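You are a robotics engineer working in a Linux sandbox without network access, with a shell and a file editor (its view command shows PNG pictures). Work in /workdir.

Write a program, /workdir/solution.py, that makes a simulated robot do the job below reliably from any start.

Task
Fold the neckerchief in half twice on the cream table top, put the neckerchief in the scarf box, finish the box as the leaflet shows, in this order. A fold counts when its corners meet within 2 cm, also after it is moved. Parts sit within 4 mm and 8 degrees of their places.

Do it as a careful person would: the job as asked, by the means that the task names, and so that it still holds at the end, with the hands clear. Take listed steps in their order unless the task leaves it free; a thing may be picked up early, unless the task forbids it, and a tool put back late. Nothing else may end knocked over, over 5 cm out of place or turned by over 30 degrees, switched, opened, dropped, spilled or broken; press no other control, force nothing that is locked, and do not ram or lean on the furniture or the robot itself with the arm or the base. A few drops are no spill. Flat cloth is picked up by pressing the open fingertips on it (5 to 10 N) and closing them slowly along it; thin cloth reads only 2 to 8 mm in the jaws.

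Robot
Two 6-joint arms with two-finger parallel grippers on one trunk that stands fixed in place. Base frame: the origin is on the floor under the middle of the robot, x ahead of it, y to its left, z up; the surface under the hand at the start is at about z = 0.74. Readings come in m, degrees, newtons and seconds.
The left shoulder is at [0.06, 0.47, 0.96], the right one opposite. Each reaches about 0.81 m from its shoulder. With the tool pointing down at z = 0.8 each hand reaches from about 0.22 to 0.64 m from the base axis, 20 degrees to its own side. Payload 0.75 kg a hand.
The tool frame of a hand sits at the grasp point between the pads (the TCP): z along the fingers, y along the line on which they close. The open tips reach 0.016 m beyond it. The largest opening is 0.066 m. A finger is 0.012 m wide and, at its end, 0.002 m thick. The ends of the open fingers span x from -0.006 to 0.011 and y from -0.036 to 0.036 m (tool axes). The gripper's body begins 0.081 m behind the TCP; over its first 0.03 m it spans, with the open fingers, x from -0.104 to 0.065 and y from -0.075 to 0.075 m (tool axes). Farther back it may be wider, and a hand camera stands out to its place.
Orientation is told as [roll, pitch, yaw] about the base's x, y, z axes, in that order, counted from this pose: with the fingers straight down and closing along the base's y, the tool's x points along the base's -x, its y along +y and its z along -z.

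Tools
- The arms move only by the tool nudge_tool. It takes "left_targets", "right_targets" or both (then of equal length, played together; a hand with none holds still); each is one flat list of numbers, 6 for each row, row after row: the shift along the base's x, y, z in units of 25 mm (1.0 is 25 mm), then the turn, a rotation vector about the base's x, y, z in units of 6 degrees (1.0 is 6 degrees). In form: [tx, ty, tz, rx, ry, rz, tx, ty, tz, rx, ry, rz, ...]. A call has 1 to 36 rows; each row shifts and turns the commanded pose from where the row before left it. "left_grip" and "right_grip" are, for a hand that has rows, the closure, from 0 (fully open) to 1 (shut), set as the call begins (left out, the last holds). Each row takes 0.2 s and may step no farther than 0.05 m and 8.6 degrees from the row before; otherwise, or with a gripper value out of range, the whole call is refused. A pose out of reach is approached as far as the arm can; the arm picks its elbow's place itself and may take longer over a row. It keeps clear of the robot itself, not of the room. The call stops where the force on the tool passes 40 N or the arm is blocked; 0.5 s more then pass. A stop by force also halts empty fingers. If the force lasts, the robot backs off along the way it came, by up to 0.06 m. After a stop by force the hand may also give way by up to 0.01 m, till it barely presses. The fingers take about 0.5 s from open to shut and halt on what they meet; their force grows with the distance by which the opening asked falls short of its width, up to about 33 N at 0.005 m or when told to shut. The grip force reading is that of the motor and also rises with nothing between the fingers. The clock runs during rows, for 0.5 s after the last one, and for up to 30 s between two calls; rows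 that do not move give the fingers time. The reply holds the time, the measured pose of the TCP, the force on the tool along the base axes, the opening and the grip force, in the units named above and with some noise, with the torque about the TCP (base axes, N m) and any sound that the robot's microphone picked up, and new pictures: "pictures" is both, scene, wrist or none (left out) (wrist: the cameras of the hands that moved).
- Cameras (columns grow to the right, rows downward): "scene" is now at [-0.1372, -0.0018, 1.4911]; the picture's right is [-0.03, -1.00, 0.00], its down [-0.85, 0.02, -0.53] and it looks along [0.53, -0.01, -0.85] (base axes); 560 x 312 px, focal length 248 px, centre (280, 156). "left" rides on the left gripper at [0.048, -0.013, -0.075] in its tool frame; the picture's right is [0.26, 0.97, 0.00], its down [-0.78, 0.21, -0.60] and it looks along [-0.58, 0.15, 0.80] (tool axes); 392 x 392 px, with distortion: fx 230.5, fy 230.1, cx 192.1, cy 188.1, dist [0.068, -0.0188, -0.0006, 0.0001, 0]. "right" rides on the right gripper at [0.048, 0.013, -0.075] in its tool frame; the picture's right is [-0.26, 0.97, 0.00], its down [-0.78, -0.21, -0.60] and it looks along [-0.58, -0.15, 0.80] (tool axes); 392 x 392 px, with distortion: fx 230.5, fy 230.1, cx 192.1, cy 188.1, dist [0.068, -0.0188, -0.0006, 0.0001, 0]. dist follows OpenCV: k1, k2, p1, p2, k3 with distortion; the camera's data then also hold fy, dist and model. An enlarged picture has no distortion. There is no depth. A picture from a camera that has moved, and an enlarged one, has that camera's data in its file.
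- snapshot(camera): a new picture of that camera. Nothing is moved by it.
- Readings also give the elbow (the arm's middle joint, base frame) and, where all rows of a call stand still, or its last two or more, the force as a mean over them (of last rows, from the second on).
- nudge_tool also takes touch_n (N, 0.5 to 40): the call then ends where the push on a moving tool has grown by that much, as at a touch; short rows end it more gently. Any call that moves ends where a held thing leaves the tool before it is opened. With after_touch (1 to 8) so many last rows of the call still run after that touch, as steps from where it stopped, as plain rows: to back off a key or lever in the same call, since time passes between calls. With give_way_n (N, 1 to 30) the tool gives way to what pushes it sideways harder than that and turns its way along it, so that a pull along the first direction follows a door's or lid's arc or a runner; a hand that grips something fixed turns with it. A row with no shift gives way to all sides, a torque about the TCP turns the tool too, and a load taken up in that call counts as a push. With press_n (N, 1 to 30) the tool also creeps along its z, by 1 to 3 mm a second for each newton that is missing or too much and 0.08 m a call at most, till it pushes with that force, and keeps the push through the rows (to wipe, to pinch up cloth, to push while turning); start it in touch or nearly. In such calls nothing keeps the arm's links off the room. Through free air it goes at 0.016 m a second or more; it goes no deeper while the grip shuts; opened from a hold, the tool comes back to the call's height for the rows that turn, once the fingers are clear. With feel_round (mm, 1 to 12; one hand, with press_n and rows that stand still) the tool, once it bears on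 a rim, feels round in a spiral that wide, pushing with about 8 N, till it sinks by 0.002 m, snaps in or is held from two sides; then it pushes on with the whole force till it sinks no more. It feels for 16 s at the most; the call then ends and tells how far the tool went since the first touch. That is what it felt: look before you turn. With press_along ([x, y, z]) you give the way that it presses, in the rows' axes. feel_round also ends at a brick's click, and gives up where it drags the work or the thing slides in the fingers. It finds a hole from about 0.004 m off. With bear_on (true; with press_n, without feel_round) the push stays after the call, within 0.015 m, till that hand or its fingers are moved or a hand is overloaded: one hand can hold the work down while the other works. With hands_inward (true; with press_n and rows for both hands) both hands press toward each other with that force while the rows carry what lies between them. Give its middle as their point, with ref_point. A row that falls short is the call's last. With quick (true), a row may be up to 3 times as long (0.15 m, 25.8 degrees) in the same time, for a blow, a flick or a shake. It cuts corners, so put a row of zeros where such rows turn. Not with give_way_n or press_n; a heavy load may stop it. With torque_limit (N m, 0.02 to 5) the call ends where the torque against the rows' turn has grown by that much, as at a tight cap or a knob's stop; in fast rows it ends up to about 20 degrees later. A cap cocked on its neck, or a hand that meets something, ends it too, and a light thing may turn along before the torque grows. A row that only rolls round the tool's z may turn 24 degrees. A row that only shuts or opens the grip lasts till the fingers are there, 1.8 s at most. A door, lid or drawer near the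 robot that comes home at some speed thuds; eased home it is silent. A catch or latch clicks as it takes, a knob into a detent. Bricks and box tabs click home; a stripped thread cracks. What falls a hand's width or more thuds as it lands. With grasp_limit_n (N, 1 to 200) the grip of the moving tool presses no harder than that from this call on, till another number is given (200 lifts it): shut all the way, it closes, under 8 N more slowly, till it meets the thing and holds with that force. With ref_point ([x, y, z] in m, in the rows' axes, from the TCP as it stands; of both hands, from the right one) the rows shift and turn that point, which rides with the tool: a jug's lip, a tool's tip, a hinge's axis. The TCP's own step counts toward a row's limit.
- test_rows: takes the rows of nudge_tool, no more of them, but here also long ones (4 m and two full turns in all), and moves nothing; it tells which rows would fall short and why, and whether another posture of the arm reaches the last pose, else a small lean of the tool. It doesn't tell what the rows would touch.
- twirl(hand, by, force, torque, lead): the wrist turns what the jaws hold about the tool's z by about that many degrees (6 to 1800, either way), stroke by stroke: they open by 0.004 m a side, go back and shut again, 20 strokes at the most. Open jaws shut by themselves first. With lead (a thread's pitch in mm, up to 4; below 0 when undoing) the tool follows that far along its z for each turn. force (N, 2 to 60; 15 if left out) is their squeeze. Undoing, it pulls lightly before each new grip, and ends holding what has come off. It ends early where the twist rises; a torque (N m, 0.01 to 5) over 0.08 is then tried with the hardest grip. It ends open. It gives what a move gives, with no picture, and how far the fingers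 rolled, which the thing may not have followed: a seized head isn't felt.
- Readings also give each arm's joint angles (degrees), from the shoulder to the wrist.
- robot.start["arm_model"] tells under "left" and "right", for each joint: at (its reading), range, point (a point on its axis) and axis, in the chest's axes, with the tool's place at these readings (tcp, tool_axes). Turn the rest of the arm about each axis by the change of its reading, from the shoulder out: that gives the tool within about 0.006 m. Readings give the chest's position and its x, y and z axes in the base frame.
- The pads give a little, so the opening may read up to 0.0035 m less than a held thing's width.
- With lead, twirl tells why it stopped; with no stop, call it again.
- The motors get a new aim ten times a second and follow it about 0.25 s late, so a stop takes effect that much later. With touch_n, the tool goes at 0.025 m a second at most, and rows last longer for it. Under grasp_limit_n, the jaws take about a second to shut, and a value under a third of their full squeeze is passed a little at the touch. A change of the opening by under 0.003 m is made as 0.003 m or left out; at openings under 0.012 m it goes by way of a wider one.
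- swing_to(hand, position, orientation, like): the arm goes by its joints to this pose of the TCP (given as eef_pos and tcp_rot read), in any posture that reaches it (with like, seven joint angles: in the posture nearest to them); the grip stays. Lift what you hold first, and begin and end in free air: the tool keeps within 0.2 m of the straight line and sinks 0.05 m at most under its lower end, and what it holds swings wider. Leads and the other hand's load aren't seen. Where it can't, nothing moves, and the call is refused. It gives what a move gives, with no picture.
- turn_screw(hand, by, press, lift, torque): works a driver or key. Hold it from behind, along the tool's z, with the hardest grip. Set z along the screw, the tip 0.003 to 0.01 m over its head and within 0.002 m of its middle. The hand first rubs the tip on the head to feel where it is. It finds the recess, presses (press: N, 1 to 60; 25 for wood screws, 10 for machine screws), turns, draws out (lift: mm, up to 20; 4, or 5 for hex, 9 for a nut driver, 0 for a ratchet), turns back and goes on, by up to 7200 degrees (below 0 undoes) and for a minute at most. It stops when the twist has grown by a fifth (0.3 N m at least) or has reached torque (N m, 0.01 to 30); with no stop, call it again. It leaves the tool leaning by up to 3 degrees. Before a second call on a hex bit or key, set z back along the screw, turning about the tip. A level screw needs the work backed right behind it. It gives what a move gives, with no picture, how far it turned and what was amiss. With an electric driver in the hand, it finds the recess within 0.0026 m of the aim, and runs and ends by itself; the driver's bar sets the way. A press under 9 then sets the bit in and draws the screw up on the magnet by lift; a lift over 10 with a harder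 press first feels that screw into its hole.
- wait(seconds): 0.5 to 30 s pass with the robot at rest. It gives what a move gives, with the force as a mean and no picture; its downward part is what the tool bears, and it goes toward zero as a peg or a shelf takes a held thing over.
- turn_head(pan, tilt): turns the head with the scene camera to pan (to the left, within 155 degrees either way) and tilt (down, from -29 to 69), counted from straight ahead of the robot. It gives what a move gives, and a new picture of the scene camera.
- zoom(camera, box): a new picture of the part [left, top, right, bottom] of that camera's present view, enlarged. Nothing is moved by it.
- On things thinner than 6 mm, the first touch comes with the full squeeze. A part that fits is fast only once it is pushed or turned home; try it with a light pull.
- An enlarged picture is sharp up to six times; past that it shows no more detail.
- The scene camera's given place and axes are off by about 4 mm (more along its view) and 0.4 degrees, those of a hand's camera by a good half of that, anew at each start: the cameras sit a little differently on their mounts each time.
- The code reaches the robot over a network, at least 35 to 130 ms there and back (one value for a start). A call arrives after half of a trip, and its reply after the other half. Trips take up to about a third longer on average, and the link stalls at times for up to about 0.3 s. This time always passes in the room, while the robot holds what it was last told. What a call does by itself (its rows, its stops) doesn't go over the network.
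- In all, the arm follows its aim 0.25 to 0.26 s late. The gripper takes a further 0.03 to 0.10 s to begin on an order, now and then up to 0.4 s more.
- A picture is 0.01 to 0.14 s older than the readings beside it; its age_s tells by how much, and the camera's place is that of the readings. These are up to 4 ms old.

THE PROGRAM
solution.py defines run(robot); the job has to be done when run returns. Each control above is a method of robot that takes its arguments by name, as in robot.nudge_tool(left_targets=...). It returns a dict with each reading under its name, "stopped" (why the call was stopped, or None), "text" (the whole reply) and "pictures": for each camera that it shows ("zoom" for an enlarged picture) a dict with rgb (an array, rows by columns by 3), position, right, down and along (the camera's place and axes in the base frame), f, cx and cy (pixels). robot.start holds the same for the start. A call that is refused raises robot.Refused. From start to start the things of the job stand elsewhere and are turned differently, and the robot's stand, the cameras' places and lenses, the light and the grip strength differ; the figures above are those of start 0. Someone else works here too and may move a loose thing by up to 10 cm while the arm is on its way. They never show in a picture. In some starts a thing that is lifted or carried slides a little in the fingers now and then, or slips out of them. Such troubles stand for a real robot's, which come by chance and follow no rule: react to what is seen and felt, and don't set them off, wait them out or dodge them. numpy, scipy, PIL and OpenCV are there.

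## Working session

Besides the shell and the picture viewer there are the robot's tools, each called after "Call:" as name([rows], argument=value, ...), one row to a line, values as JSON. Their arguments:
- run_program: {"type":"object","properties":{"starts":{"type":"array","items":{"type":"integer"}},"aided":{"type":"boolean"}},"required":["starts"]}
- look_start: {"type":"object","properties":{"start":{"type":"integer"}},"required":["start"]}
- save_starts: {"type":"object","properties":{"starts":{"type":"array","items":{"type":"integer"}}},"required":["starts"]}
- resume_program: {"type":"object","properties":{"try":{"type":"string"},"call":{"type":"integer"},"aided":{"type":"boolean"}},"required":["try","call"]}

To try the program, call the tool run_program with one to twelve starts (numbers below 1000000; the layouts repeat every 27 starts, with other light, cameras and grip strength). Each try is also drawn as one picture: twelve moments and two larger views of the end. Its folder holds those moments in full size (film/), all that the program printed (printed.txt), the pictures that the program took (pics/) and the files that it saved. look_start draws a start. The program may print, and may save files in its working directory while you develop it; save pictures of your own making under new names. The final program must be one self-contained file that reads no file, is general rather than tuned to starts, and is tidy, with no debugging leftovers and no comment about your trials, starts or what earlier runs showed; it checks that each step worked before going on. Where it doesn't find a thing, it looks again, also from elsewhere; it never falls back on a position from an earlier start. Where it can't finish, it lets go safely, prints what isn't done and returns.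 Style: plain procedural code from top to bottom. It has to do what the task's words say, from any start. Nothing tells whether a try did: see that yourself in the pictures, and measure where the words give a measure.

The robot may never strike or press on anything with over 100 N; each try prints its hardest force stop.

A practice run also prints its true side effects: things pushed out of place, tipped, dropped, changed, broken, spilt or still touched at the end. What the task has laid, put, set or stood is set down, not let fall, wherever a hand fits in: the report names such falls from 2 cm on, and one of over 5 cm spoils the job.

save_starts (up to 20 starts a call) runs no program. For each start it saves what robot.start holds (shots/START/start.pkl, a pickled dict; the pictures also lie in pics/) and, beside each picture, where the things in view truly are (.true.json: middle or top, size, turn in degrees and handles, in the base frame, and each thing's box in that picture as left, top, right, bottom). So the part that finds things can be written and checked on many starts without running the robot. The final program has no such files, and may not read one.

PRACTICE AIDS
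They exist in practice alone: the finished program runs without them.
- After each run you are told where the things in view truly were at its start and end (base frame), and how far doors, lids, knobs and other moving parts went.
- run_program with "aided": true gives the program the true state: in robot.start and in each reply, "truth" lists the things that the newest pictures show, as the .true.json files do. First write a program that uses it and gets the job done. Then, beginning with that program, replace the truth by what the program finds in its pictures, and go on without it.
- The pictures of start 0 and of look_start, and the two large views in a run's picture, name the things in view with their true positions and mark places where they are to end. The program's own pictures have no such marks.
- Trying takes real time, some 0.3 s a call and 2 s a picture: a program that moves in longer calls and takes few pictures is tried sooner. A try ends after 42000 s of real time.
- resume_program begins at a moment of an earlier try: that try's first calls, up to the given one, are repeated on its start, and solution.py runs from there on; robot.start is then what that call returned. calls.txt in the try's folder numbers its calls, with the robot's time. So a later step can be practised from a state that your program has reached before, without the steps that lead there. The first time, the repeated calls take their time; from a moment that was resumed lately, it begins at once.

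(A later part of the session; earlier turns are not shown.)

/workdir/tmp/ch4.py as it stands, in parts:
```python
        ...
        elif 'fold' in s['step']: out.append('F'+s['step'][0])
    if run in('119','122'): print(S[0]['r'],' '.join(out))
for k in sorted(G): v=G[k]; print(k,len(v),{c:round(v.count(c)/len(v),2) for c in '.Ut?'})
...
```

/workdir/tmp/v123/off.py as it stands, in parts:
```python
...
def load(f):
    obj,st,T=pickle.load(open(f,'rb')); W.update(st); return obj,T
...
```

Call:
run_program(starts=[56,58,60,62,64,69,70,71,72,73,75,77], aided=true)

```text
start 56: the program ran to its end; ended at 1373 s after 640 calls; force stops 0; side effects: none; picture: runs/123_start56/film.png
truly, at the start (base frame, m): neckerchief middle [0.406, 0.063, 0.76], its own corners [[0.422, 0.143, 0.741], [0.341, 0.051, 0.741], [0.328, -0.071, 0.741], [0.514, 0.111, 0.742]], 23% lying open; cream table top top [0.56, 0.1, 0.74], turned -90.0 degrees; scarf box top [0.36, -0.285, 0.744], turned -90.0 degrees; scarf box lid middle [0.41, 0.489, 0.766], turned -90.0 degrees; scent bottle middle [0.627, 0.624, 0.756], turned 124.0 degrees; cedar block middle [0.454, 0.237, 0.755], turned 76.0 degrees; ring case middle [0.271, 0.223, 0.755], turned 82.0 degrees; guest soap middle [0.608, -0.227, 0.754], turned -61.0 degrees; lip balm middle [0.628, 0.02, 0.754], turned 34.0 degrees; scarf box middle [0.39, -0.285, 0.76], turned -90.0 degrees
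truly, at the end (base frame, m): neckerchief middle [0.436, 0.082, 0.742], its own corners [[0.62, 0.285, 0.741], [0.593, -0.073, 0.759], [0.248, -0.118, 0.744], [0.244, 0.234, 0.741]], 94% lying open; cream table top top [0.56, 0.1, 0.74], turned -90.0 degrees; scarf box lid middle [0.41, 0.489, 0.766], turned -90.0 degrees; scent bottle middle [0.627, 0.624, 0.756], turned 124.0 degrees; cedar block middle [0.36, 0.682, 0.755], turned 135.0 degrees; lip balm middle [0.621, 0.538, 0.754], turned 176.0 degrees

start 58: the program ran to its end; ended at 1534 s after 748 calls; force stops 0; side effects: none; picture: runs/123_start58/film.png
truly, at the start (base frame, m): neckerchief middle [0.447, 0.159, 0.759], its own corners [[0.431, 0.244, 0.741], [0.391, 0.153, 0.741], [0.406, -0.017, 0.741], [0.509, 0.177, 0.741]], 27% lying open; scarf box top [0.359, -0.285, 0.744], turned -90.0 degrees; scarf box lid middle [0.432, 0.501, 0.766], turned -84.0 degrees; scent bottle middle [0.682, 0.542, 0.756], turned -42.0 degrees; cedar block middle [0.743, 0.293, 0.755], turned 9.0 degrees; ring case middle [0.47, 0.293, 0.755], turned 60.0 degrees; guest soap middle [0.376, -0.054, 0.754], turned -178.0 degrees; lip balm middle [0.645, -0.189, 0.754], turned 58.0 degrees; scarf box middle [0.39, -0.285, 0.76], turned -90.0 degrees
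truly, at the end (base frame, m): neckerchief middle [0.376, 0.111, 0.749], its own corners [[0.331, 0.188, 0.745], [0.268, -0.1, 0.752], [0.257, 0.234, 0.744], [0.516, 0.275, 0.752]], 46% lying open; cream table top top [0.56, 0.1, 0.74], turned -90.0 degrees; scarf box lid middle [0.432, 0.501, 0.766], turned -84.0 degrees; scent bottle middle [0.682, 0.542, 0.756], turned -42.0 degrees; cedar block middle [0.743, 0.293, 0.755], turned 9.0 degrees; ring case middle [0.316, 0.68, 0.755], turned 135.0 degrees; guest soap middle [0.377, -0.48, 0.754], turned 90.0 degrees

start 60: the program ran to its end; ended at 1539 s after 753 calls; force stops 0; side effects: none; picture: runs/123_start60/film.png
truly, at the start (base frame, m): neckerchief middle [0.38, -0.123, 0.76], its own corners [[0.414, -0.033, 0.741], [0.317, -0.112, 0.741], [0.322, -0.271, 0.741], [0.467, -0.089, 0.741]], 22% lying open; cream table top top [0.56, -0.1, 0.74], turned -90.0 degrees; scarf box top [0.359, -0.485, 0.744], turned -90.0 degrees; scarf box lid middle [0.367, 0.352, 0.766], turned -171.0 degrees; scent bottle middle [0.558, 0.107, 0.756], turned -157.0 degrees; cedar block middle [0.614, -0.121, 0.755], turned -166.0 degrees; ring case middle [0.555, 0.393, 0.755], turned 146.0 degrees; guest soap middle [0.604, -0.235, 0.754], turned 100.0 degrees; lip balm middle [0.582, -0.404, 0.754], turned 137.0 degrees; scarf box middle [0.39, -0.485, 0.76], turned -90.0 degrees; leaflet middle [0.778, -0.477, 0.873], turned -95.0 degrees
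truly, at the end (base frame, m): neckerchief middle [0.401, -0.039, 0.747], its own corners [[0.258, -0.262, 0.741], [0.627, -0.164, 0.751], [0.439, 0.023, 0.741], [0.228, 0.089, 0.753]], 77% lying open; cream table top top [0.56, -0.1, 0.74], turned -90.0 degrees; scarf box top [0.355, -0.487, 0.744], turned -89.0 degrees; scarf box lid middle [0.367, 0.352, 0.766], turned -171.0 degrees; scent bottle middle [0.566, 0.3, 0.756], turned -89.0 degrees; cedar block middle [0.708, -0.109, 0.755], turned -166.0 degrees; guest soap middle [0.459, -0.681, 0.754], turned 45.0 degrees; lip balm middle [0.538, -0.681, 0.754], turned 44.0 degrees; scarf box middle [0.386, -0.487, 0.76], turned -89.0 degrees

start 62: the program ran to its end; ended at 1551 s after 762 calls; force stops 1, the hardest at 44 N; side effects: none; picture: runs/123_start62/film.png
truly, at the start (base frame, m): neckerchief middle [0.487, -0.034, 0.759], its own corners [[0.471, 0.055, 0.741], [0.434, -0.062, 0.741], [0.464, -0.208, 0.741], [0.537, 0.018, 0.741]], 23% lying open; scarf box top [0.359, -0.385, 0.744], turned -90.0 degrees; scarf box lid middle [0.419, 0.438, 0.766], turned -28.0 degrees; scent bottle middle [0.529, 0.194, 0.756], turned -71.0 degrees; cedar block middle [0.693, 0.355, 0.755], turned -64.0 degrees; ring case middle [0.338, 0.018, 0.755], turned 37.0 degrees; guest soap middle [0.572, -0.153, 0.754], turned 88.0 degrees; lip balm middle [0.665, -0.444, 0.754], turned -176.0 degrees; scarf box middle [0.39, -0.385, 0.76], turned -90.0 degrees
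truly, at the end (base frame, m): neckerchief middle [0.438, 0.004, 0.744], its own corners [[0.249, -0.159, 0.741], [0.264, 0.168, 0.741], [0.606, 0.202, 0.741], [0.605, -0.165, 0.741]], 89% lying open; cream table top top [0.56, 0.0, 0.74], turned -90.0 degrees; scarf box top [0.359, -0.385, 0.744], turned -90.0 degrees; scarf box lid middle [0.419, 0.438, 0.766], turned -28.0 degrees; scent bottle middle [0.582, 0.339, 0.756], turned -90.0 degrees; cedar block middle [0.693, 0.355, 0.755], turned -64.0 degrees; ring case middle [0.278, -0.578, 0.755], turned -44.0 degrees; scarf box middle [0.39, -0.385, 0.76], turned -90.0 degrees

start 64: the program ran to its end; ended at 1471 s after 698 calls; force stops 0; side effects: none; picture: runs/123_start64/film.png
truly, at the start (base frame, m): neckerchief middle [0.465, -0.005, 0.759], its own corners [[0.455, 0.096, 0.743], [0.433, -0.023, 0.741], [0.43, -0.161, 0.741], [0.523, 0.036, 0.741]], 20% lying open; cream table top top [0.56, 0.0, 0.74], turned -90.0 degrees; scarf box top [0.359, -0.385, 0.744], turned -90.0 degrees; scarf box lid middle [0.391, 0.389, 0.766], turned -164.0 degrees; scent bottle middle [0.715, 0.411, 0.756], turned -50.0 degrees; cedar block middle [0.685, 0.248, 0.755], turned -23.0 degrees; ring case middle [0.621, 0.147, 0.755], turned -89.0 degrees; guest soap middle [0.379, -0.186, 0.754], turned 82.0 degrees; lip balm middle [0.536, -0.215, 0.754], turned -15.0 degrees; scarf box middle [0.39, -0.385, 0.76], turned -90.0 degrees; leaflet middle [0.755, -0.339, 0.873], turned -96.0 degrees
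truly, at the end (base frame, m): neckerchief middle [0.428, -0.03, 0.742], its own corners [[0.225, -0.21, 0.743], [0.254, 0.157, 0.751], [0.624, 0.159, 0.741], [0.588, -0.221, 0.762]], 94% lying open; cream table top top [0.56, 0.0, 0.74], turned -90.0 degrees; scarf box top [0.359, -0.385, 0.744], turned -90.0 degrees; scarf box lid middle [0.391, 0.389, 0.766], turned -164.0 degrees; scent bottle middle [0.715, 0.411, 0.756], turned -50.0 degrees; cedar block middle [0.586, 0.501, 0.755], turned -1.0 degrees; ring case middle [0.586, 0.42, 0.755], turned -90.0 degrees; guest soap middle [0.418, -0.582, 0.754], turned 0.0 degrees; scarf box middle [0.39, -0.385, 0.76], turned -90.0 degrees

start 69: the program ran to its end; ended at 1356 s after 807 calls; force stops 0; side effects: none; picture: runs/123_start69/film.png
truly, at the start (base frame, m): neckerchief middle [0.437, 0.029, 0.759], its own corners [[0.438, 0.132, 0.741], [0.373, 0.028, 0.741], [0.452, -0.103, 0.741], [0.558, 0.083, 0.743]], 27% lying open; cream table top top [0.56, 0.05, 0.74], turned -90.0 degrees; scarf box top [0.359, -0.335, 0.744], turned -90.0 degrees; scarf box lid middle [0.415, 0.435, 0.766], turned -88.0 degrees; scent bottle middle [0.398, 0.218, 0.756], turned -70.0 degrees; cedar block middle [0.664, 0.464, 0.755], turned 72.0 degrees; ring case middle [0.766, 0.46, 0.755], turned 128.0 degrees; guest soap middle [0.523, -0.16, 0.754], turned 43.0 degrees; lip balm middle [0.639, 0.057, 0.754], turned 124.0 degrees; scarf box middle [0.39, -0.335, 0.76], turned -90.0 degrees
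truly, at the end (base frame, m): neckerchief middle [0.384, 0.036, 0.743], its own corners [[0.488, 0.114, 0.748], [0.493, 0.108, 0.741], [0.493, 0.114, 0.741], [0.473, 0.115, 0.746]], 26% lying open; cream table top top [0.56, 0.05, 0.74], turned -90.0 degrees; scarf box lid middle [0.415, 0.435, 0.766], turned -88.0 degrees; cedar block middle [0.664, 0.464, 0.755], turned 72.0 degrees; guest soap middle [0.576, -0.512, 0.754], turned -1.0 degrees

start 70: the program ran to its end; ended at 1547 s after 782 calls; force stops 0; side effects: none; picture: runs/123_start70/film.png
truly, at the start (base frame, m): neckerchief middle [0.459, -0.146, 0.761], its own corners [[0.467, -0.043, 0.741], [0.398, -0.156, 0.741], [0.441, -0.291, 0.741], [0.523, -0.128, 0.741]], 20% lying open; cream table top top [0.56, -0.1, 0.74], turned -90.0 degrees; scarf box top [0.36, -0.485, 0.744], turned -90.0 degrees; scarf box lid middle [0.391, 0.362, 0.766], turned 165.0 degrees; scent bottle middle [0.708, 0.312, 0.756], turned -151.0 degrees; cedar block middle [0.251, -0.01, 0.755], turned -157.0 degrees; ring case middle [0.58, 0.081, 0.755], turned -26.0 degrees; guest soap middle [0.641, -0.211, 0.754], turned -127.0 degrees; lip balm middle [0.614, -0.41, 0.754], turned 102.0 degrees; scarf box middle [0.39, -0.485, 0.76], turned -90.0 degrees
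truly, at the end (base frame, m): neckerchief middle [0.363, -0.119, 0.744], its own corners [[0.222, 0.103, 0.743], [0.266, -0.217, 0.741], [0.593, -0.258, 0.741], [0.273, -0.206, 0.756]], 47% lying open; cream table top top [0.56, -0.1, 0.74], turned -90.0 degrees; scarf box top [0.36, -0.485, 0.744], turned -90.0 degrees; scarf box lid middle [0.391, 0.362, 0.766], turned 165.0 degrees; scent bottle middle [0.708, 0.312, 0.756], turned -151.0 degrees; cedar block middle [0.261, -0.679, 0.755], turned 134.0 degrees; ring case middle [0.583, 0.321, 0.755], turned 0.0 degrees; guest soap middle [0.464, -0.68, 0.754], turned 135.0 degrees; lip balm middle [0.542, -0.679, 0.754], turned 45.0 degrees; scarf box middle [0.39, -0.485, 0.76], turned -90.0 degrees

start 71: the program ran to its end; ended at 1398 s after 719 calls; force stops 0; side effects: none; picture: runs/123_start71/film.png
truly, at the start (base frame, m): neckerchief middle [0.455, -0.048, 0.758], its own corners [[0.472, 0.043, 0.741], [0.397, -0.052, 0.74], [0.423, -0.197, 0.741], [0.548, -0.056, 0.742]], 22% lying open; cream table top top [0.56, 0.0, 0.74], turned -90.0 degrees; scarf box top [0.359, -0.385, 0.744], turned -90.0 degrees; scarf box lid middle [0.42, 0.402, 0.766], turned -88.0 degrees; scent bottle middle [0.715, 0.207, 0.756], turned -152.0 degrees; cedar block middle [0.448, 0.129, 0.755], turned 66.0 degrees; ring case middle [0.729, 0.354, 0.755], turned -174.0 degrees; guest soap middle [0.642, -0.225, 0.754], turned 51.0 degrees; lip balm middle [0.605, -0.322, 0.754], turned 2.0 degrees; scarf box middle [0.39, -0.385, 0.76], turned -90.0 degrees
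truly, at the end (base frame, m): neckerchief middle [0.41, -0.009, 0.744], its own corners [[0.548, -0.04, 0.746], [0.616, 0.144, 0.749], [0.231, 0.182, 0.748], [0.236, -0.137, 0.751]], 77% lying open; cream table top top [0.56, 0.0, 0.74], turned -90.0 degrees; scarf box top [0.359, -0.385, 0.744], turned -90.0 degrees; scarf box lid middle [0.42, 0.402, 0.766], turned -88.0 degrees; scarf box middle [0.39, -0.385, 0.76], turned -90.0 degrees

start 72: the program ran to its end; ended at 1476 s after 848 calls; force stops 0; side effects: none; picture: runs/123_start72/film.png
truly, at the start (base frame, m): neckerchief middle [0.471, -0.042, 0.758], its own corners [[0.478, 0.056, 0.741], [0.405, -0.046, 0.741], [0.439, -0.206, 0.741], [0.542, -0.008, 0.741]], 24% lying open; scarf box top [0.359, -0.385, 0.744], turned -90.0 degrees; scarf box lid middle [0.431, 0.394, 0.766], turned -2.0 degrees; scent bottle middle [0.578, 0.115, 0.756], turned -119.0 degrees; cedar block middle [0.606, 0.22, 0.755], turned 110.0 degrees; ring case middle [0.509, 0.141, 0.755], turned 101.0 degrees; guest soap middle [0.638, -0.108, 0.754], turned 163.0 degrees; lip balm middle [0.578, -0.399, 0.754], turned 159.0 degrees; scarf box middle [0.39, -0.385, 0.76], turned -90.0 degrees
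truly, at the end (base frame, m): neckerchief middle [0.423, -0.01, 0.742], its own corners [[0.213, 0.145, 0.741], [0.25, -0.173, 0.741], [0.581, -0.178, 0.741], [0.586, 0.192, 0.741]], 87% lying open; cream table top top [0.56, 0.0, 0.74], turned -90.0 degrees; scarf box top [0.359, -0.385, 0.744], turned -90.0 degrees; scarf box lid middle [0.431, 0.394, 0.766], turned -2.0 degrees; ring case middle [0.619, 0.36, 0.755], turned -180.0 degrees; guest soap middle [0.496, -0.579, 0.754], turned 145.0 degrees; lip balm middle [0.577, -0.56, 0.754], turned -180.0 degrees; scarf box middle [0.389, -0.385, 0.76], turned -90.0 degrees

start 73: the program ran to its end; ended at 1085 s after 587 calls; force stops 0; side effects: none; picture: runs/123_start73/film.png
truly, at the start (base frame, m): neckerchief middle [0.389, -0.093, 0.758], its own corners [[0.377, -0.002, 0.741], [0.346, -0.112, 0.741], [0.334, -0.251, 0.741], [0.467, -0.023, 0.741]], 25% lying open; cream table top top [0.56, -0.05, 0.74], turned -90.0 degrees; scarf box top [0.359, -0.435, 0.744], turned -90.0 degrees; scarf box lid middle [0.416, 0.382, 0.766], turned -80.0 degrees; scent bottle middle [0.715, 0.47, 0.756], turned -85.0 degrees; cedar block middle [0.382, 0.162, 0.755], turned -165.0 degrees; ring case middle [0.647, 0.144, 0.755], turned 137.0 degrees; guest soap middle [0.582, -0.187, 0.754], turned -100.0 degrees; lip balm middle [0.594, -0.357, 0.754], turned -74.0 degrees; scarf box middle [0.39, -0.435, 0.76], turned -90.0 degrees; leaflet middle [0.753, -0.485, 0.873], turned -81.0 degrees
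truly, at the end (base frame, m): neckerchief middle [0.365, -0.43, 0.747], its own corners [[0.453, -0.329, 0.747], [0.45, -0.337, 0.754], [0.462, -0.338, 0.745], [0.46, -0.331, 0.746]], 26% lying open; scarf box top [0.359, -0.435, 0.744], turned -90.0 degrees; guest soap middle [0.563, -0.631, 0.754], turned -90.0 degrees; lip balm middle [0.601, -0.531, 0.754], turned -90.0 degrees; scarf box middle [0.39, -0.435, 0.76], turned -90.0 degrees

start 75: the program ran to its end; ended at 1088 s after 546 calls; force stops 1, the hardest at 40 N; side effects: none; picture: runs/123_start75/film.png
truly, at the start (base frame, m): neckerchief middle [0.412, -0.065, 0.755], its own corners [[0.407, 0.045, 0.741], [0.358, -0.07, 0.741], [0.384, -0.244, 0.741], [0.459, -0.046, 0.741]], 25% lying open; cream table top top [0.51, -0.05, 0.74], turned -90.0 degrees; scarf box top [0.435, -0.434, 0.744], turned -92.0 degrees; scarf box lid middle [0.468, 0.404, 0.766], turned -121.0 degrees; scent bottle middle [0.482, 0.057, 0.756], turned 108.0 degrees; cedar block middle [0.583, 0.143, 0.755], turned 22.0 degrees; ring case middle [0.27, 0.011, 0.755], turned 49.0 degrees; guest soap middle [0.584, -0.133, 0.754], turned 171.0 degrees; lip balm middle [0.52, -0.274, 0.754], turned -65.0 degrees
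truly, at the end (base frame, m): neckerchief middle [0.34, 0.003, 0.762], its own corners [[0.398, 0.074, 0.741], [0.36, 0.061, 0.759], [0.289, 0.116, 0.747], [0.318, 0.045, 0.741]], 16% lying open; cream table top top [0.51, -0.05, 0.74], turned -90.0 degrees; scarf box top [0.434, -0.438, 0.744], turned -92.0 degrees; scarf box lid middle [0.468, 0.404, 0.766], turned -121.0 degrees; scent bottle middle [0.267, 0.305, 0.756], turned 135.0 degrees; cedar block middle [0.585, 0.55, 0.755], turned 90.0 degrees; ring case middle [0.268, -0.612, 0.755], turned -45.0 degrees; guest soap middle [0.469, -0.631, 0.754], turned 136.0 degrees; lip balm middle [0.549, -0.631, 0.754], turned -91.0 degrees; scarf box middle [0.465, -0.439, 0.76], turned -92.0 degrees

start 77: the program ran to its end; ended at 1570 s after 807 calls; force stops 0; side effects: none; picture: runs/123_start77/film.png
truly, at the start (base frame, m): neckerchief middle [0.448, 0.005, 0.761], its own corners [[0.415, 0.095, 0.741], [0.4, -0.027, 0.741], [0.452, -0.168, 0.741], [0.499, 0.067, 0.741]], 25% lying open; cream table top top [0.56, 0.0, 0.74], turned -90.0 degrees; scarf box top [0.36, -0.385, 0.744], turned -90.0 degrees; scarf box lid middle [0.374, 0.407, 0.766], turned -178.0 degrees; scent bottle middle [0.714, 0.424, 0.756], turned -139.0 degrees; cedar block middle [0.694, 0.229, 0.755], turned 60.0 degrees; ring case middle [0.613, 0.449, 0.755], turned -30.0 degrees; guest soap middle [0.597, -0.422, 0.754], turned 74.0 degrees; lip balm middle [0.581, -0.237, 0.754], turned -49.0 degrees; scarf box middle [0.39, -0.385, 0.76], turned -90.0 degrees
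truly, at the end (base frame, m): neckerchief middle [0.437, -0.004, 0.742], its own corners [[0.25, 0.158, 0.741], [0.252, -0.18, 0.751], [0.631, -0.197, 0.741], [0.619, 0.186, 0.756]], 95% lying open; cream table top top [0.56, 0.0, 0.74], turned -90.0 degrees; scarf box top [0.36, -0.385, 0.744], turned -90.0 degrees; scarf box lid middle [0.374, 0.407, 0.766], turned -178.0 degrees; scent bottle middle [0.714, 0.424, 0.756], turned -139.0 degrees; cedar block middle [0.587, 0.36, 0.755], turned 90.0 degrees; ring case middle [0.613, 0.449, 0.755], turned -30.0 degrees; scarf box middle [0.39, -0.385, 0.76], turned -90.0 degrees
```

```bash
cd /workdir && python3 tmp/us.py 123 | sed 's/UNCURL_CORNERS/UC/; s/FROM_HEAP/H/; s/FIRST_FOLD/F1/; s/SECOND_FOLD/F2/; s/ K+1 D+1 x0//; s/!!short //g'
```

```text
123_start56 !!slip n1/0 
   251 #134 H rC w22 ~ lC w20 PC ~ lC w22 t299 <r> L n4/47 
   376 #195 UC cl8 cr23 n3/46 TUCKED 
   412 #222 H lC w21 ~ rC w23 OVER ~ lb w25 PC ~ lC ~ lb w21 PC ~ ~ ~ lb w23 PC ~ lC w27 ~ lb w20 PC ~ ~ ~ lb w33 PC ~ lC ~ lC w20 PC ~ rC w110 n1/6 
   921 #429 H rC w23 ~ lb w120 ~ lb w20 PC ~ lC w135 ~ lb w20 PC ~ lC w19 t299 <r> L n3/37 
   1166 #544 H lC w21 ~ rC w23 PC ~ lC w113 ~ lC w19 PC ~ lC w22 t298 <r> L n2/45 TUCKED
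123_start58 n1/2 
   194 #107 H lC w24 ~ rC w21 PC ~ lC w21 t322 <r> L n4/36 TUCKED 
   322 #171 H lC w24 ~ ~ ~ rb w24 OVER ~ lb w46 PC ~ lC w24 PC ~ ~ ~ ~ rb w21 PC ~ rC w21 t333 <l K+1 D+1 x1> L n4/49 
   636 #306 UC cl0 cr21 n4/49 
   671 #333 UC cl18 cr21 n3/48 TUCKED 
   702 #358 H rC w24 ~ lb w21 OVER ~ rb w10 ~ rb w24 PC ~ lC w21 PC ~ ~ ~ rC w21 PC ~ ~ lC w21 t299 <r> L n1/38 TUCKED 
   1030 #505 H rC w21 ~ lC w21 OVER ~ rb w24 PC ~ rC w21 t335 <l K+1 D+1 x1> L n4/49 
   1198 #586 UC cl21 cr21 n4/48 TUCKED 
   1230 #612 H lC w21 ~ rb w24 OVER ~ lb !!slip w0 ~ lb w21 PC ~ rC w21 PC ~ lC ~ lb w21 PC ~ lC w24 t300 <r> L n0/0
123_start60 n0/0 
   222 #137 H rb w19 ~ lb w19 PC ~ rC w22 PC ~ ~ ~ lb w22 PC ~ lC w0 ~ lC w19 PC ~ lC w22 t298 <r K+1 D-1 x0> L n2/47 TUCKED 
   569 #287 H rC w19 ~ lC w22 OVER ~ rC w22 PC ~ rC w22 t320 <l> L n3/33 
   758 #382 BY_EDGE w22/19 t301 n3/48 TUCKED 
   832 #425 H rC w22 ~ lb w19 OVER ~ rb w37 PC ~ rC w22 PC ~ lC ~ ~ lb w19 PC ~ lC w19 t339 t340 <r K-1 D+1 x0> L n1/21 
   1150 #577 H lC w19 ~ rC w22 PC ~ rC w22 t339 <l> L n3/48 TUCKED 
   1298 #656 H rC w22 ~ lC w26 OVER ~ rb w22 PC ~ rC w22 t318 <l> L n2/29
123_start62 !!force 
   237 #122 FETCH_CLOTH w37 n0/0 
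   273 #143 H rb w22 ~ lb w26 PC ~ rC w20 PC ~ ~ lC ~ lb w20 PC ~ lC w36 ~ lb w22 PC ~ lC w31 ~ lb w22 PC ~ lC w22 t315 <r> L n4/49 
   664 #319 UC cl2 cr0 n4/49 
   691 #343 F1 w22/22 laidA[14/14] n2/21 S[13/14/395] ONCE[5,-6,11,0] ONCE[8,-1,7,0] LOW[-2,10,2] LOW[6,9,1] 
   756 #378 F2 s5[2,4] p22 p20 p35 laidB[27] n1/8 S[11/14/26] TWICE[16,-4,-5,21] LOW[2,23,2] 
   867 #450 H lC w29 ~ ~ rb w22 PC ~ rC w22 t339 t342 <l K-1 D+1 x0> L n0/0 
   1010 #528 H lb w22 ~ rb w22 PC ~ lC w20 PC ~ rC ~ rb w22 PC ~ ~ rC w17 t343 t346 <l K-1 D+1 x0> !!slip L n1/1 
   1270 #648 H lC w38 ~ ~ ~ rb w20 PC ~ lC w20 PC ~ ~ ~ rb w22 PC ~ rC w22 t302 <l> L n3/35 TUCKED
123_start64 n1/2 
   242 #129 H rC w20 ~ lb w20 PC ~ lC w22 t297 <r> L n4/49 
   366 #189 UC cl8 cr22 n3/48 TUCKED 
   403 #216 H rC w22 ~ lb w21 OVER ~ rb w22 PC ~ rC w21 PC ~ ~ ~ lb w22 PC ~ lC w22 t312 <r> L n3/26 
   684 #340 H lC w22 ~ rb w21 PC ~ ~ ~ rb w22 PC ~ rC w22 t299 <l> L n4/49 TUCKED 
   877 #429 H rC w22 ~ lb w22 OVER ~ rC w22 PC ~ lC w25 ~ lb w22 PC ~ lC w22 t335 <r K+1 D+1 x1> L n3/48 TUCKED 
   1128 #545 H rC w22 ~ lb w24 OVER ~ rC w22 PC ~ lC w35 ~ lb w0 ~ lC w106 ~ lC w27 PC ~ lC w17 t299 <r> L n4/49 TUCKED
123_start69 n0/0 
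   212 #110 H rb w22 ~ lb w0 ~ lb w30 PC ~ lC w22 PC ~ ~ rC w22 t281 t293 <l K-1 D+1 x0> L n1/28 
   443 #217 H rC w22 ~ ~ lC w22 PC ~ lC w19 t327 <r> L n3/47 
   576 #288 UC cl3 cr19 n4/49 
   611 #316 UC cl16 cr19 n4/49 TUCKED 
   643 #342 H lC w22 ~ rb w22 OVER ~ lb w22 PC ~ lC w24 PC ~ rC w24 t332 <l K+1 D+1 x1> L n4/49 
   843 #449 UC cl16 cr19 n4/49 
   878 #475 UC cl19 cr19 n4/49 
   911 #501 UC cl3 cr0 n4/49 
   946 #531 F1 w24/24 laidA[16/16] n2/21 S[16/16/399] ONCE[14,1,13,1] 
   999 #572 H lC w22 ~ rC w27 PC ~ lC w22 t296 <r> L n3/48 
   1116 #640 UC cl5 cr19 n3/48 
   1153 #667 UC cl0 cr0 n3/48 
   1186 #698 F1 w22/22 laidA[13/16] n2/21 S[12/17/398] ONCE[11,2,12,0] ONCE[5,1,5,0] LOW[8,10,2] LOW[1,5,3] 
   1250 #733 F2 s5[2,4] p19 p124 laidB[24] n1/9 S[6/9/22] TWICE[19,-2,7,7] LOW[0,11,6]
123_start70 n0/0 
   269 #151 H rb w23 ~ lb w23 PC ~ rC w23 PC ~ ~ ~ lC w20 PC ~ rC w23 t347 <l> L n3/47 
   508 #259 UC cl6 cr17 n4/48 TUCKED 
   543 #288 H rC w23 ~ lC w23 OVER ~ rb w20 PC ~ rC w20 t297 <l> L n1/38 TUCKED 
   713 #369 H rC w20 ~ lC w20 OVER ~ rb w20 PC ~ ~ ~ rb w41 PC ~ rC w23 t321 <l> L n2/36 
   952 #478 UC cl9 cr20 n2/22 
   990 #507 H lC w17 ~ rC w23 PC ~ rC w35 ~ rb w20 PC ~ rC w23 t319 <l> L n4/29 
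   1194 #606 BY_EDGE w23/0 n3/31 
   1224 #632 BY_EDGE w23/17 t297 n4/49 TUCKED 
   1279 #661 H rC w23 ~ lb w20 OVER ~ rC w23 PC ~ ~ lC !!slip w0 ~ lC w20 PC ~ rC w23 t298 <l> L n1/0
123_start71 n0/0 
   247 #131 H rb w27 ~ lC w21 PC ~ rC w24 t299 <l> L n4/49 
   368 #192 UC cl0 cr18 n4/49 
   404 #220 UC cl0 cr21 n4/49 
   438 #248 UC cl0 cr0 n4/49 
   466 #271 F1 w21/24 laidA[18/26] n2/21 S[18/26/401] ONCE[12,-2,15,0] ONCE[11,5,12,0] LOW[10,16,1] 
   532 #309 H lC w21 ~ rC w21 PC ~ rC w36 ~ rC w21 PC ~ rC w45 ~ rb w21 PC ~ rC w21 t300 <l> L n3/31 
   802 #439 BY_EDGE w27/27 t294 n4/46 TUCKED 
   853 #466 H rC w21 ~ lC w126 ~ ~ lb w24 OVER ~ rb w27 PC ~ rC w21 PC ~ lC w24 t291 t297 <r K-1 D+1 x0> L n2/30 
   1130 #591 BY_EDGE w21/18 t332 n4/49 TUCKED 
   1186 #623 H lC w21 ~ rb w27 OVER ~ lb w21 PC ~ rC w21 PC ~ lC w24 t298 <r> L n3/24
123_start72 n0/0 
   290 #170 H rb w22 ~ lC w19 PC ~ rC w21 t301 <l> L n4/49 
   411 #232 UC cl16 cr18 n4/49 
   445 #260 UC cl18 cr18 n4/49 
   477 #288 UC cl18 cr0 n4/49 
   517 #325 UC cl18 cr18 n4/49 
   549 #353 F1 w19/19 laidA[14/20] n2/21 S[13/20/396] ONCE[6,-4,13,0] ONCE[8,-2,13,0] LOW[3,7,0] LOW[6,12,2] 
   613 #390 F2 s4[-1,4] p27 p19 p51 laidB[20] n1/9 S[2/10/21] TWICE[2,6,-3,-3] LOW[5,2,4] 
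   721 #464 GOOD 
   721 #464 H lC w22 ~ rC w22 PC ~ rC w30 ~ rb w19 PC ~ rC w29 ~ rb w22 PC ~ rC w29 ~ rb w22 PC ~ rC w22 t319 <l> L n3/26 
   1069 #631 H rC w130 n3/26 
   1102 #653 H rC w18 ~ lb w26 PC ~ lC w21 t333 <r> L n4/49 TUCKED 
   1223 #719 H rC w24 ~ lC w19 OVER ~ rb w19 PC ~ rC w30 ~ rb w22 PC ~ rC w19 t345 <l> L n2/40 TUCKED
123_start73 n1/0 
   244 #135 H rC w27 ~ lC w20 PC ~ rC w23 t343 t349 <l K-1 D+1 x0> L n1/9 
   380 #208 H rC w23 ~ lb w23 PC ~ lC w20 t301 <r> L n3/40 TUCKED 
   498 #268 H rC w23 ~ lb w23 OVER ~ rb w23 PC ~ rC w23 PC ~ ~ ~ lC w23 PC ~ lC w23 t299 <r> L n3/42 
   772 #390 BY_EDGE w23/23 t302 n4/49 
   824 #417 UC cl4 cr0 n4/49 
   852 #441 F1 w20/23 laidA[11/15] n2/21 S[11/14/397] ONCE[4,-1,5,0] ONCE[3,4,8,0] LOW[4,7,2] LOW[2,0,5] 
   924 #483 F2 s8[2,6] p20 p16 p39 laidB[16] n1/9 S[8/9/16] TWICE[5,3,-1,1] LOW[3,1,7] 
   1038 #556 BOX_SQUARE sc20 IN[6,3]-1 IN[6,6]2 BOXED[15] DONE:fold_into_box
123_start75 !!force n1/2 
   298 #173 H rC w22 ~ lb w19 PC ~ lC w26 ~ lb !!slip w0 ~ lb w22 PC ~ lC w22 t303 <r> L n3/45 
   547 #289 BY_EDGE w45/26 t307 n4/49 TUCKED 
   602 #319 H rC w22 ~ lb w22 OVER ~ rb w32 PC ~ rC w22 PC ~ ~ ~ lb w22 PC ~ lC w19 t312 <r> L n2/40 
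   874 #443 H lC w22 ~ rb w0 ~ rb w29 PC ~ rC w22 t303 <l> L n4/41 TUCKED 
   1046 #532 H rC w22 !the right arm cannot follow its path glide<haul<trail_tip<hang_by_two_corners<spread_from_ !fold_into_box Trouble('the right arm cannot follow its path') glide<let_go<put_down<fold_i
123_start77 n1/1 
   185 #108 H rC w24 ~ lC w24 PC ~ lC w24 t299 <r> L n1/18 
   305 #168 H lC w24 ~ rC w22 PC ~ rC w32 ~ rb w0 ~ rC w22 PC ~ rC w0 ~ rb w24 PC ~ rC w32 ~ rC w24 PC ~ rC w30 ~ rb w24 PC ~ rC w22 t286 <l> L n2/32 
   769 #382 H rC w24 ~ lC w24 PC ~ ~ ~ rb w27 PC ~ rC w24 t296 <l> L n1/30 
   954 #477 H lC w19 ~ rb w22 PC ~ rC w22 t332 t342 <l K-1 D+1 x0> L n4/49 
   1091 #550 UC cl3 cr16 n4/49 
   1130 #577 UC cl0 cr19 n4/49 
   1168 #604 UC cl0 cr19 n4/49 
   1202 #631 UC cl0 cr22 n4/49 TUCKED 
   1239 #659 H lC w24 ~ rC w22 OVER ~ lb w24 PC ~ lC w27 ~ lb w22 PC ~ lC w27 ~ lb w22 PC ~ lC w24 t298 <r> L n4/49
```

```bash
cd /workdir; python3 tmp/ch2.py 123; cat > tmp/uc.py <<'E'
import sys,pickle,numpy as np,re
run=sys.argv[1]
for S in pickle.load(open('/workdir/tmp/corners_%s.pkl'%run,'rb')):
    L=[l.split() for l in open('/workdir/runs/%s/log.txt'%S[0]['r'].replace('_','_start'))]
    for s,t in zip(S,S[1:]):
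        if t['step']!='uncurl_corners': continue
        P=[p for p in L if len(p)>2 and p[1][0]=='#' and s['call']<=int(p[1][1:])<t['call']]
        o=np.argsort(-s['c'][:,0])[:2]; o=sorted(o,key=lambda k:-s['c'][k,1])
        def d(s,k): return 'z%2d %-9s'%(round(s['c'][k,2]*1000-740),None if s['e'][k] is None else str((s['e'][k]*1000).round().astype(int).tolist()).replace(' ',''))
        sh=[np.array([float(x) for x in ' '.join(p).split('[')[1].split(']')[0].split()]).reshape(4,3) for p in P if p[2]=='SHUT']
        for h,k in zip(('left','right'),o):
            u=[p for p in P if p[2]=='UNCURL' and p[3]==h][0]; c=[p for p in P if p[2]=='CAUGHT' and p[3]==h]; b=[p for p in P if p[2]=='BENT' and p[3]==h]; tp=[p[-1] for p in P if p[2]=='tip' and p[4]==h]
            off=[round(float(x)) for x in ' '.join(c[0]).split('[')[1].split(']')[0].split()] if c else None
            print('%s:%d'%(s['r'][4:],s['call']),h[0],k,'s%.0f h%s g%s'%(float(u[5]),u[6],u[7]),'L',*tp,str(off).replace(' ',''),'w%.0f'%(float(c[0][4])*1e4) if c else '-','b%.0f'%(float(b[0][4])*1e4) if b else '-','|',d(s,k),'z%d'%round(sh[0][k,2]*1000-740) if sh else '','->',d(t,k))
E
python3 tmp/uc.py 123; sed -i "s/if run in('119','122')/if run==sys.argv[-1]/" tmp/ch4.py; python3 tmp/ch4.py 123 | head -12
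```

```text
56:195 l 0 s22 h4.0 g1.25 L 12 [2,-1,-2] w8 - | z 1 [-1,-2]   z2 -> z 1 [-3,-2]  
56:195 r 3 s22 h4.0 g1.25 L 24 [-1,-1,-1] w23 b24 | z 6 [4,-8]    z11 -> z 8 None     
58:306 l 2 s17 h3.0 g0.75 L 12 [2,-1,0] w0 - | z 5 [1,4]     z5 -> z 6 [3,5]    
58:306 r 3 s17 h3.0 g1.25 L 20 [-1,2,-1] w21 b21 | z 1 [7,5]     z1 -> z 1 [15,7]   
58:333 l 2 s22 h3.0 g0.75 L 16 [1,-1,-1] w18 b18 | z 6 [3,5]     z6 -> z 3 [-1,4]   
58:333 r 3 s22 h3.0 g0.75 L 20 [-2,1,-1] w21 b21 | z 1 [15,7]    z0 -> z 1 [24,18]  
58:586 l 1 s22 h3.0 g0.75 L 8 [-3,-2,-3] w21 b21 | z10 [11,0]    z8 -> z16 [26,23]  
58:586 r 0 s22 h5.5 g1.0 L 16 [1,2,-2] w21 b21 | z 7 [4,-5]    z1 -> z 1 [9,7]    
62:319 l 1 s12 h5.5 g0.75 L 20 [0,0,-3] w2 - | z 1 [1,3]     z1 -> z 1 [1,3]    
62:319 r 2 s12 h3.0 g1.0 L 12 [1,1,-1] w0 - | z 1 [0,4]     z0 -> z 1 [5,6]    
64:189 l 0 s22 h3.0 g1.25 L 16 [1,0,0] w8 - | z 3 [-2,4]    z1 -> z 1 [-2,4]   
64:189 r 3 s22 h4.0 g1.25 L 8 [0,-1,-2] w22 b24 | z 3 [-3,3]    z10 -> z 4 [21,17]  
69:288 l 3 s12 h5.5 g1.0 L 20 [-2,-1,-4] w3 - | z 6 [3,10]    z4 -> z 5 [4,8]    
69:288 r 2 s12 h5.5 g0.75 L 8 [-1,-1,-1] w19 b19 | z 2 [-5,-3]   z19 -> z 9 [-3,1]   
69:316 l 3 s22 h4.0 g1.0 L 24 [-2,-1,-4] w16 b16 | z 5 [4,8]     z9 -> z 3 [-4,6]   
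69:316 r 2 s22 h4.0 g0.75 L 8 [3,1,0] w19 b16 | z 9 [-3,1]    z4 -> z14 [9,4]    
69:449 l 3 s17 h3.0 g1.25 L 16 [-1,0,-3] w16 b16 | z11 [4,8]     z15 -> z 3 [-1,3]   
69:449 r 2 s17 h3.0 g1.25 L 12 [-1,2,1] w19 b19 | z 5 [-4,7]    z22 -> z 3 [-4,6]   
69:475 l 3 s22 h3.0 g0.75 L 16 [-3,-3,-3] w19 b19 | z 3 [-1,3]    z1 -> z 1 [1,7]    
69:475 r 2 s22 h3.0 g1.25 L 16 [0,-1,1] w19 b19 | z 3 [-4,6]    z24 -> z 3 [-4,7]   
69:501 l 3 s12 h3.0 g1.0 L 24 [-3,-1,-3] w3 - | z 1 [1,7]     z0 -> z 1 [-1,4]   
69:501 r 2 s12 h3.0 g1.25 L 20 [-1,4,1] w0 - | z 3 [-4,7]    z0 -> z 4 [-1,12]  
69:640 l 3 s17 h5.5 g0.75 L 12 [-1,-1,-3] w5 - | z 4 [0,10]    z3 -> z 4 [1,9]    
69:640 r 2 s17 h5.5 g1.25 L 12 [0,4,-1] w19 b19 | z 6 [-5,-2]   z18 -> z 4 [-4,5]   
69:667 l 3 s22 h5.5 g1.0 L 16 [-2,1,-5] w0 - | z 4 [1,9]     z3 -> z 3 [-1,10]  
69:667 r 2 s22 h3.0 g1.25 L 12 [3,1,1] w0 - | z 4 [-4,5]    z0 -> z 5 [1,14]   
70:259 l 0 s12 h3.0 g1.25 L 12 [0,1,-2] w6 - | z 1 [-3,7]    z1 -> z 1 [-4,11]  
70:259 r 1 s12 h4.0 g0.75 L 12 [0,1,-3] w17 b17 | z 2 [10,4]    z0 -> z 1 [38,32]  
70:478 l 3 s22 h4.0 g1.0 L 0 [-1,0,0] w9 - | z 1 None      z1 -> z 1 None     
70:478 r 2 s22 h3.0 g1.0 L 8 [-2,5,-2] w20 b20 | z 1 None      z0 -> z 1 None     
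71:192 l 1 s17 h5.5 g0.75 L 20 [-2,0,-4] w0 - | z 2 [4,3]     z3 -> z 3 [3,5]    
71:192 r 2 s17 h3.0 g1.0 L 12 [1,2,0] w18 b18 | z21 [12,6]    z13 -> z 8 [5,9]    
71:220 l 1 s22 h4.0 g1.25 L 28 [0,-2,-1] w0 - | z 3 [3,5]     z1 -> z 3 [3,5]    
71:220 r 2 s22 h5.5 g0.75 L 16 [0,2,-1] w21 b18 | z 8 [5,9]     z1 -> z 3 [4,14]   
71:248 l 1 s12 h4.0 g1.25 L 32 [0,1,-2] w0 - | z 3 [3,5]     z1 -> z 2 [4,5]    
71:248 r 2 s12 h4.0 g1.0 L 16 [0,2,0] w0 - | z 3 [4,14]    z0 -> z 6 [8,5]    
72:232 l 1 s12 h4.0 g0.75 L 16 [-3,-4,-4] w16 b16 | z 1 [3,8]     z1 -> z 1 [10,13]  
72:232 r 2 s12 h5.5 g1.25 L 20 [-2,2,-4] w18 b18 | z10 [7,0]     z11 -> z 7 [10,2]   
72:260 l 1 s22 h3.0 g1.25 L 24 [-2,-1,-3] w18 b18 | z 1 [10,13]   z1 -> z 1 [8,12]   
72:260 r 2 s22 h4.0 g0.75 L 20 [2,2,0] w18 b18 | z 7 [10,2]    z6 -> z 5 [8,4]    
72:288 l 1 s12 h3.0 g0.75 L 20 [0,-2,-3] w18 b19 | z 1 [8,12]    z1 -> z 1 [7,11]   
72:288 r 2 s12 h5.5 g1.25 L 24 [3,-1,-2] w0 - | z 5 [8,4]     z4 -> z 6 [8,4]    
72:325 l 1 s22 h3.0 g1.0 L 20 [0,1,-2] w18 b18 | z 1 [7,11]    z2 -> z 1 [8,10]   
72:325 r 2 s22 h3.0 g1.0 L 24 [-1,1,-2] w18 b18 | z 6 [8,4]     z15 -> z 8 [9,7]    
73:417 l 1 s12 h3.0 g1.25 L 28 [0,1,-3] w4 - | z 1 [7,-2]    z0 -> z 7 [5,0]    
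73:417 r 2 s12 h4.0 g0.75 L 20 [1,-1,0] w0 - | z 3 [2,8]     z1 -> z 1 [2,7]    
77:550 l 0 s12 h5.5 g0.75 L 24 [-3,1,-6] w3 - | z 4 [3,1]     z0 -> z 3 [1,0]    
77:550 r 1 s12 h5.5 g1.25 L 16 [2,-1,0] w16 b16 | z14 [21,13]   z13 -> z 6 [4,0]    
77:577 l 0 s22 h5.5 g1.25 L 24 [1,1,-3] w0 - | z 3 [1,0]     z3 -> z 3 [2,0]    
77:577 r 1 s22 h4.0 g1.0 L 12 [1,0,-2] w19 b19 | z 6 [4,0]     z9 -> z 1 [12,11]  
77:604 l 0 s12 h5.5 g1.25 L 32 [-1,1,-4] w0 - | z 3 [2,0]     z3 -> z 3 [2,0]    
77:604 r 1 s12 h4.0 g0.75 L 16 [1,2,-2] w19 b19 | z 1 [12,11]   z3 -> z 1 [12,15]  
77:631 l 0 s22 h3.0 g1.0 L 36 [0,0,-2] w0 - | z 3 [2,0]     z3 -> z 3 [0,2]    
77:631 r 1 s22 h3.0 g1.0 L 16 [0,2,0] w22 b22 | z 1 [12,15]   z3 -> z 1 [13,11]  
123_56 3+../t x 1-.?/t 1-hU./t
123_58 3-.U/. 3-../. 1+hUU/t 1+U./U x
123_60 3+ht./t 3+?./? E3+t./U x 3+U./. x
123_62 1-h../. Ff Fs x x 3-ht?/t
123_64 3+../t x 3-U./. 3-hUt/. 3-Ut/U
123_69 1+.?/? 3+h../t 3+hU./t Ff 3+h../t Ff Fs
123_70 1-h../t 1-tU/? x 1-ht./U E1-t?/U E1-tt/U x
123_71 1-.U/U Ff 3-hU?/? E3-U./t x E3+../U x
123_72 1-.U/. Ff Fs x x 3+t./. 3+t?/?
123_73 x 3+?./t 1-h../? E1-../. Ff Fs
123_75 3+t./? E3+../. 3+h.?/t 3+../t
123_77 x 3-ht?/? 3-??/U 1-hU./. 3+hU./U
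```

```bash
cd /workdir && cat tmp/ch5.py; cat tmp/f3.py | head -40; cat tmp/asym.py | head -40; cat tmp/sq.py
```

```text
import sys,pickle,numpy as np
rows=[]
for run in sys.argv[1:]:
  for S in pickle.load(open('/workdir/tmp/corners_%s.pkl'%run,'rb')):
    for i,s in enumerate(S):
        if s['step']=='first_fold' and .42<s['open']<.6:
            f=S[i-1]['c']*1000-[0,0,740]; o=s['c']*1000-[0,0,740]; far=np.argsort(-f[:,0])[:2]; A,D=far[np.argsort(f[far,1])]; C,B=[k for k in np.argsort(f[:,1]) if k not in far]
            t='%-7s%4d %s'%(s['r'],s['call'],'A' if A%2 else 'D')
            for a,b,sg in((A,C,1),(D,B,-1)): e=o[a]-o[b]; t+=' | z%2d>%2d (%2d) in %3d %3d'%(f[a,2],o[a,2],o[b,2],-e[0],sg*e[1])
            j=i+1
            while j<len(S) and S[j]['step']=='second_fold' and S[j]['open']>.36: j+=1
            if j<len(S) and S[j]['step']=='second_fold':
                q=S[j]['c']*1000-[0,0,740]; m=(q[B]+q[C])/2; d=max((np.linalg.norm(q[a]-q[b]),n) for a,b,n in((A,B,'AB'),(A,C,'AC'),(A,D,'AD'),(B,C,'BC'),(B,D,'BD'),(C,D,'CD')))
                d2=max(np.linalg.norm((q[a]-q[b])[:2]) for a in range(4) for b in range(4))
                t+=' || A %2d z%2d D %2d z%2d BC %2d max %2d %s xy %2d'%(np.linalg.norm((q[A]-q[C])[:2]),q[A,2],np.linalg.norm((q[D]-q[B])[:2]),q[D,2],np.linalg.norm(q[B]-q[C]),*d,d2)
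            rows.append((A%2,o[A if A%2 else D,2],t))
for r in sorted(rows): print(r[2])
import sys,glob,re,numpy as np
np.set_printoptions(precision=0,suppress=True,linewidth=220)
def cs(l): return np.array([float(x) for x in l.split('[')[1].split(']')[0].split()]).reshape(4,3)*1000-[0,0,740]
def f(c): 
    r=c-np.r_[c[[1,2],:2].mean(0),0]; return ' '.join('(%3d %3d %2d)'%tuple(p) for p in r)
for d in sorted(glob.glob('/workdir/runs/%s_start*'%sys.argv[1]),key=lambda d:int(d.split('start')[1])):
    L=open(d+'/log.txt').read().split('\n'); last=None; o=None; buf=[]
    for i,l in enumerate(L):
        p=l.split()
        if len(p)<4: continue
        if p[2]=='STATE' and p[3]!='MEET':
            last=cs(l)
            if o is not None and any('laidB' in b for b in buf): print('\n'.join(buf))
            o=None
        if p[2]=='STEP' and p[3]=='second_fold':
            far=np.argsort(-flat[:,0])[:2]; far=far[np.argsort(-flat[far,1])]; near=[k for k in np.argsort(-flat[:,1]) if k not in far]
            o=[far[0],near[0],near[1],far[1]]; buf=['%s %s'%(d.split('start')[1],p[1]),'  once  '+f(last[o])]
        if p[2]=='STEP' and p[3]=='first_fold': flat=last
        if o is not None and p[2] in('drawn','hangB','laidB') and p[3]!='MEET': buf.append('  %s '%p[2]+f(cs(l)[o]))
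        if o is not None and p[2] in('step','pinched','length'): buf[0]+=' | '+re.sub(r'(\.\d{4})\d+',r'\1',' '.join(p[2:]))
import sys; sys.path.insert(0,'/workdir/dev')
from off import *
def cs(l): return np.array([float(x) for x in l.split('[')[1].split(']')[0].split()]).reshape(4,3)*1000
for r in sys.argv[1:]:
  for d in sorted(glob.glob('/workdir/runs/%s_start*'%r),key=lambda d:int(d.split('start')[1])):
    L=open(d+'/log.txt').read().split('\n'); name=r+'_'+d.split('start')[1]
    def at(tag,n,after=False):
        c=[cs(l) for l in L if ' %s ['%tag in l and (int(l.split()[1][1:])>n if after else int(l.split()[1][1:])<=n)]
        return (c[0] if after else c[-1]) if c else None
    for f in sorted(glob.glob(d+'/mark_*_heldB.pkl')):
        n=int(f.split('_')[-2]); o,dr,hg,ld=at('STATE',n),at('drawn',n),at('hangB',n,1),at('laidB',n,1)
        if ld is None: continue
        k=np.argsort(-o[:,1]); C=min(k[:2],key=lambda i:o[i,2]-.3*o[i,0]); B=min(k[2:],key=lambda i:o[i,2]-.3*o[i,0])
        u=unit(o[C,:2]-o[B,:2]); out=np.array([u[1],-u[0]]); mid=(o[C,:2]+o[B,:2])/2
        try: load(near(name,n,'step')); t0=tips('right')[:2]*1000
        except: t0=mid*np.nan
        load(near(name,n,'drawn')); t1=tips('right')*1000; r1=opening('right'); F=W['reply']['right_ft_force']; tilt=np.degrees(pose('right')[2,1])
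        W.update(pickle.load(open(f,'rb'))[0])
        print(name,n,'aim %5.1f'%((t0-mid)@u),'hand moved %5.1f %5.1f z %4.1f tilt %4.1f'%((t1[:2]-t0)@out,(t1[:2]-t0)@u,t1[2]-740,tilt),'| drawn L %3.0f R %3.0f'%(-(dr[C]-o[C])[:2]@u,(dr[B]-o[B])[:2]@u),'out L %3.0f R %3.0f'%((dr[C]-o[C])[:2]@out,(dr[B]-o[B])[:2]@out),
          '| len L %3.0f R %3.0f'%(dist(dr[C,:2],t1[:2]),dist(dr[B,:2],t1[:2])),'| hang dz %3.0f'%(hg[C,2]-hg[B,2]),'laid %3.0f %3.0f'%tuple((ld[C]-ld[B])[:2]),'R%.0f/%.0f L%.0f'%(r1*1e4,opening('right')*1e4,opening('left')*1e4))
import sys; sys.path.insert(0,'/workdir/dev')
from off import *
# sq.py cols RUN_S:call[:kind] : plan round the true corners, with them marked
ims=[]
for a in sys.argv[2:]:
    r,c,*k=a.split(':'); k=k[0] if k else 'state'
    F=sorted((int(f.split('/')[-1].split('_')[0]),f) for f in glob.glob(run_dir(r)+'/[0-9]*_%s.pkl'%k)); n,f=[x for x in F if x[0]<=int(c)][-1]
    v,T=load(f); v=v[0] if isinstance(v,tuple) else v; cell=.0009
    C=np.array(T['neckerchief']['own_corners']); m=np.array(T['neckerchief']['centre'][:2]); h=np.array([.135,.135 if k!='drawn' else .2])
    im=plan_of(v,m-h,m+h,.003,cell)[0][::-1,::-1].copy()
    for p in C: q=(p[:2]-m+h)/cell; cv2.circle(im,(int(im.shape[1]-1-q[1]),int(im.shape[0]-1-q[0])),2,(0,255,255),-1)
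    cv2.putText(im,'%s %d'%(r,n),(2,12),0,.4,(0,0,0),1); ims.append(im)
montage('/workdir/tmp/a.png',ims,int(sys.argv[1]))
```

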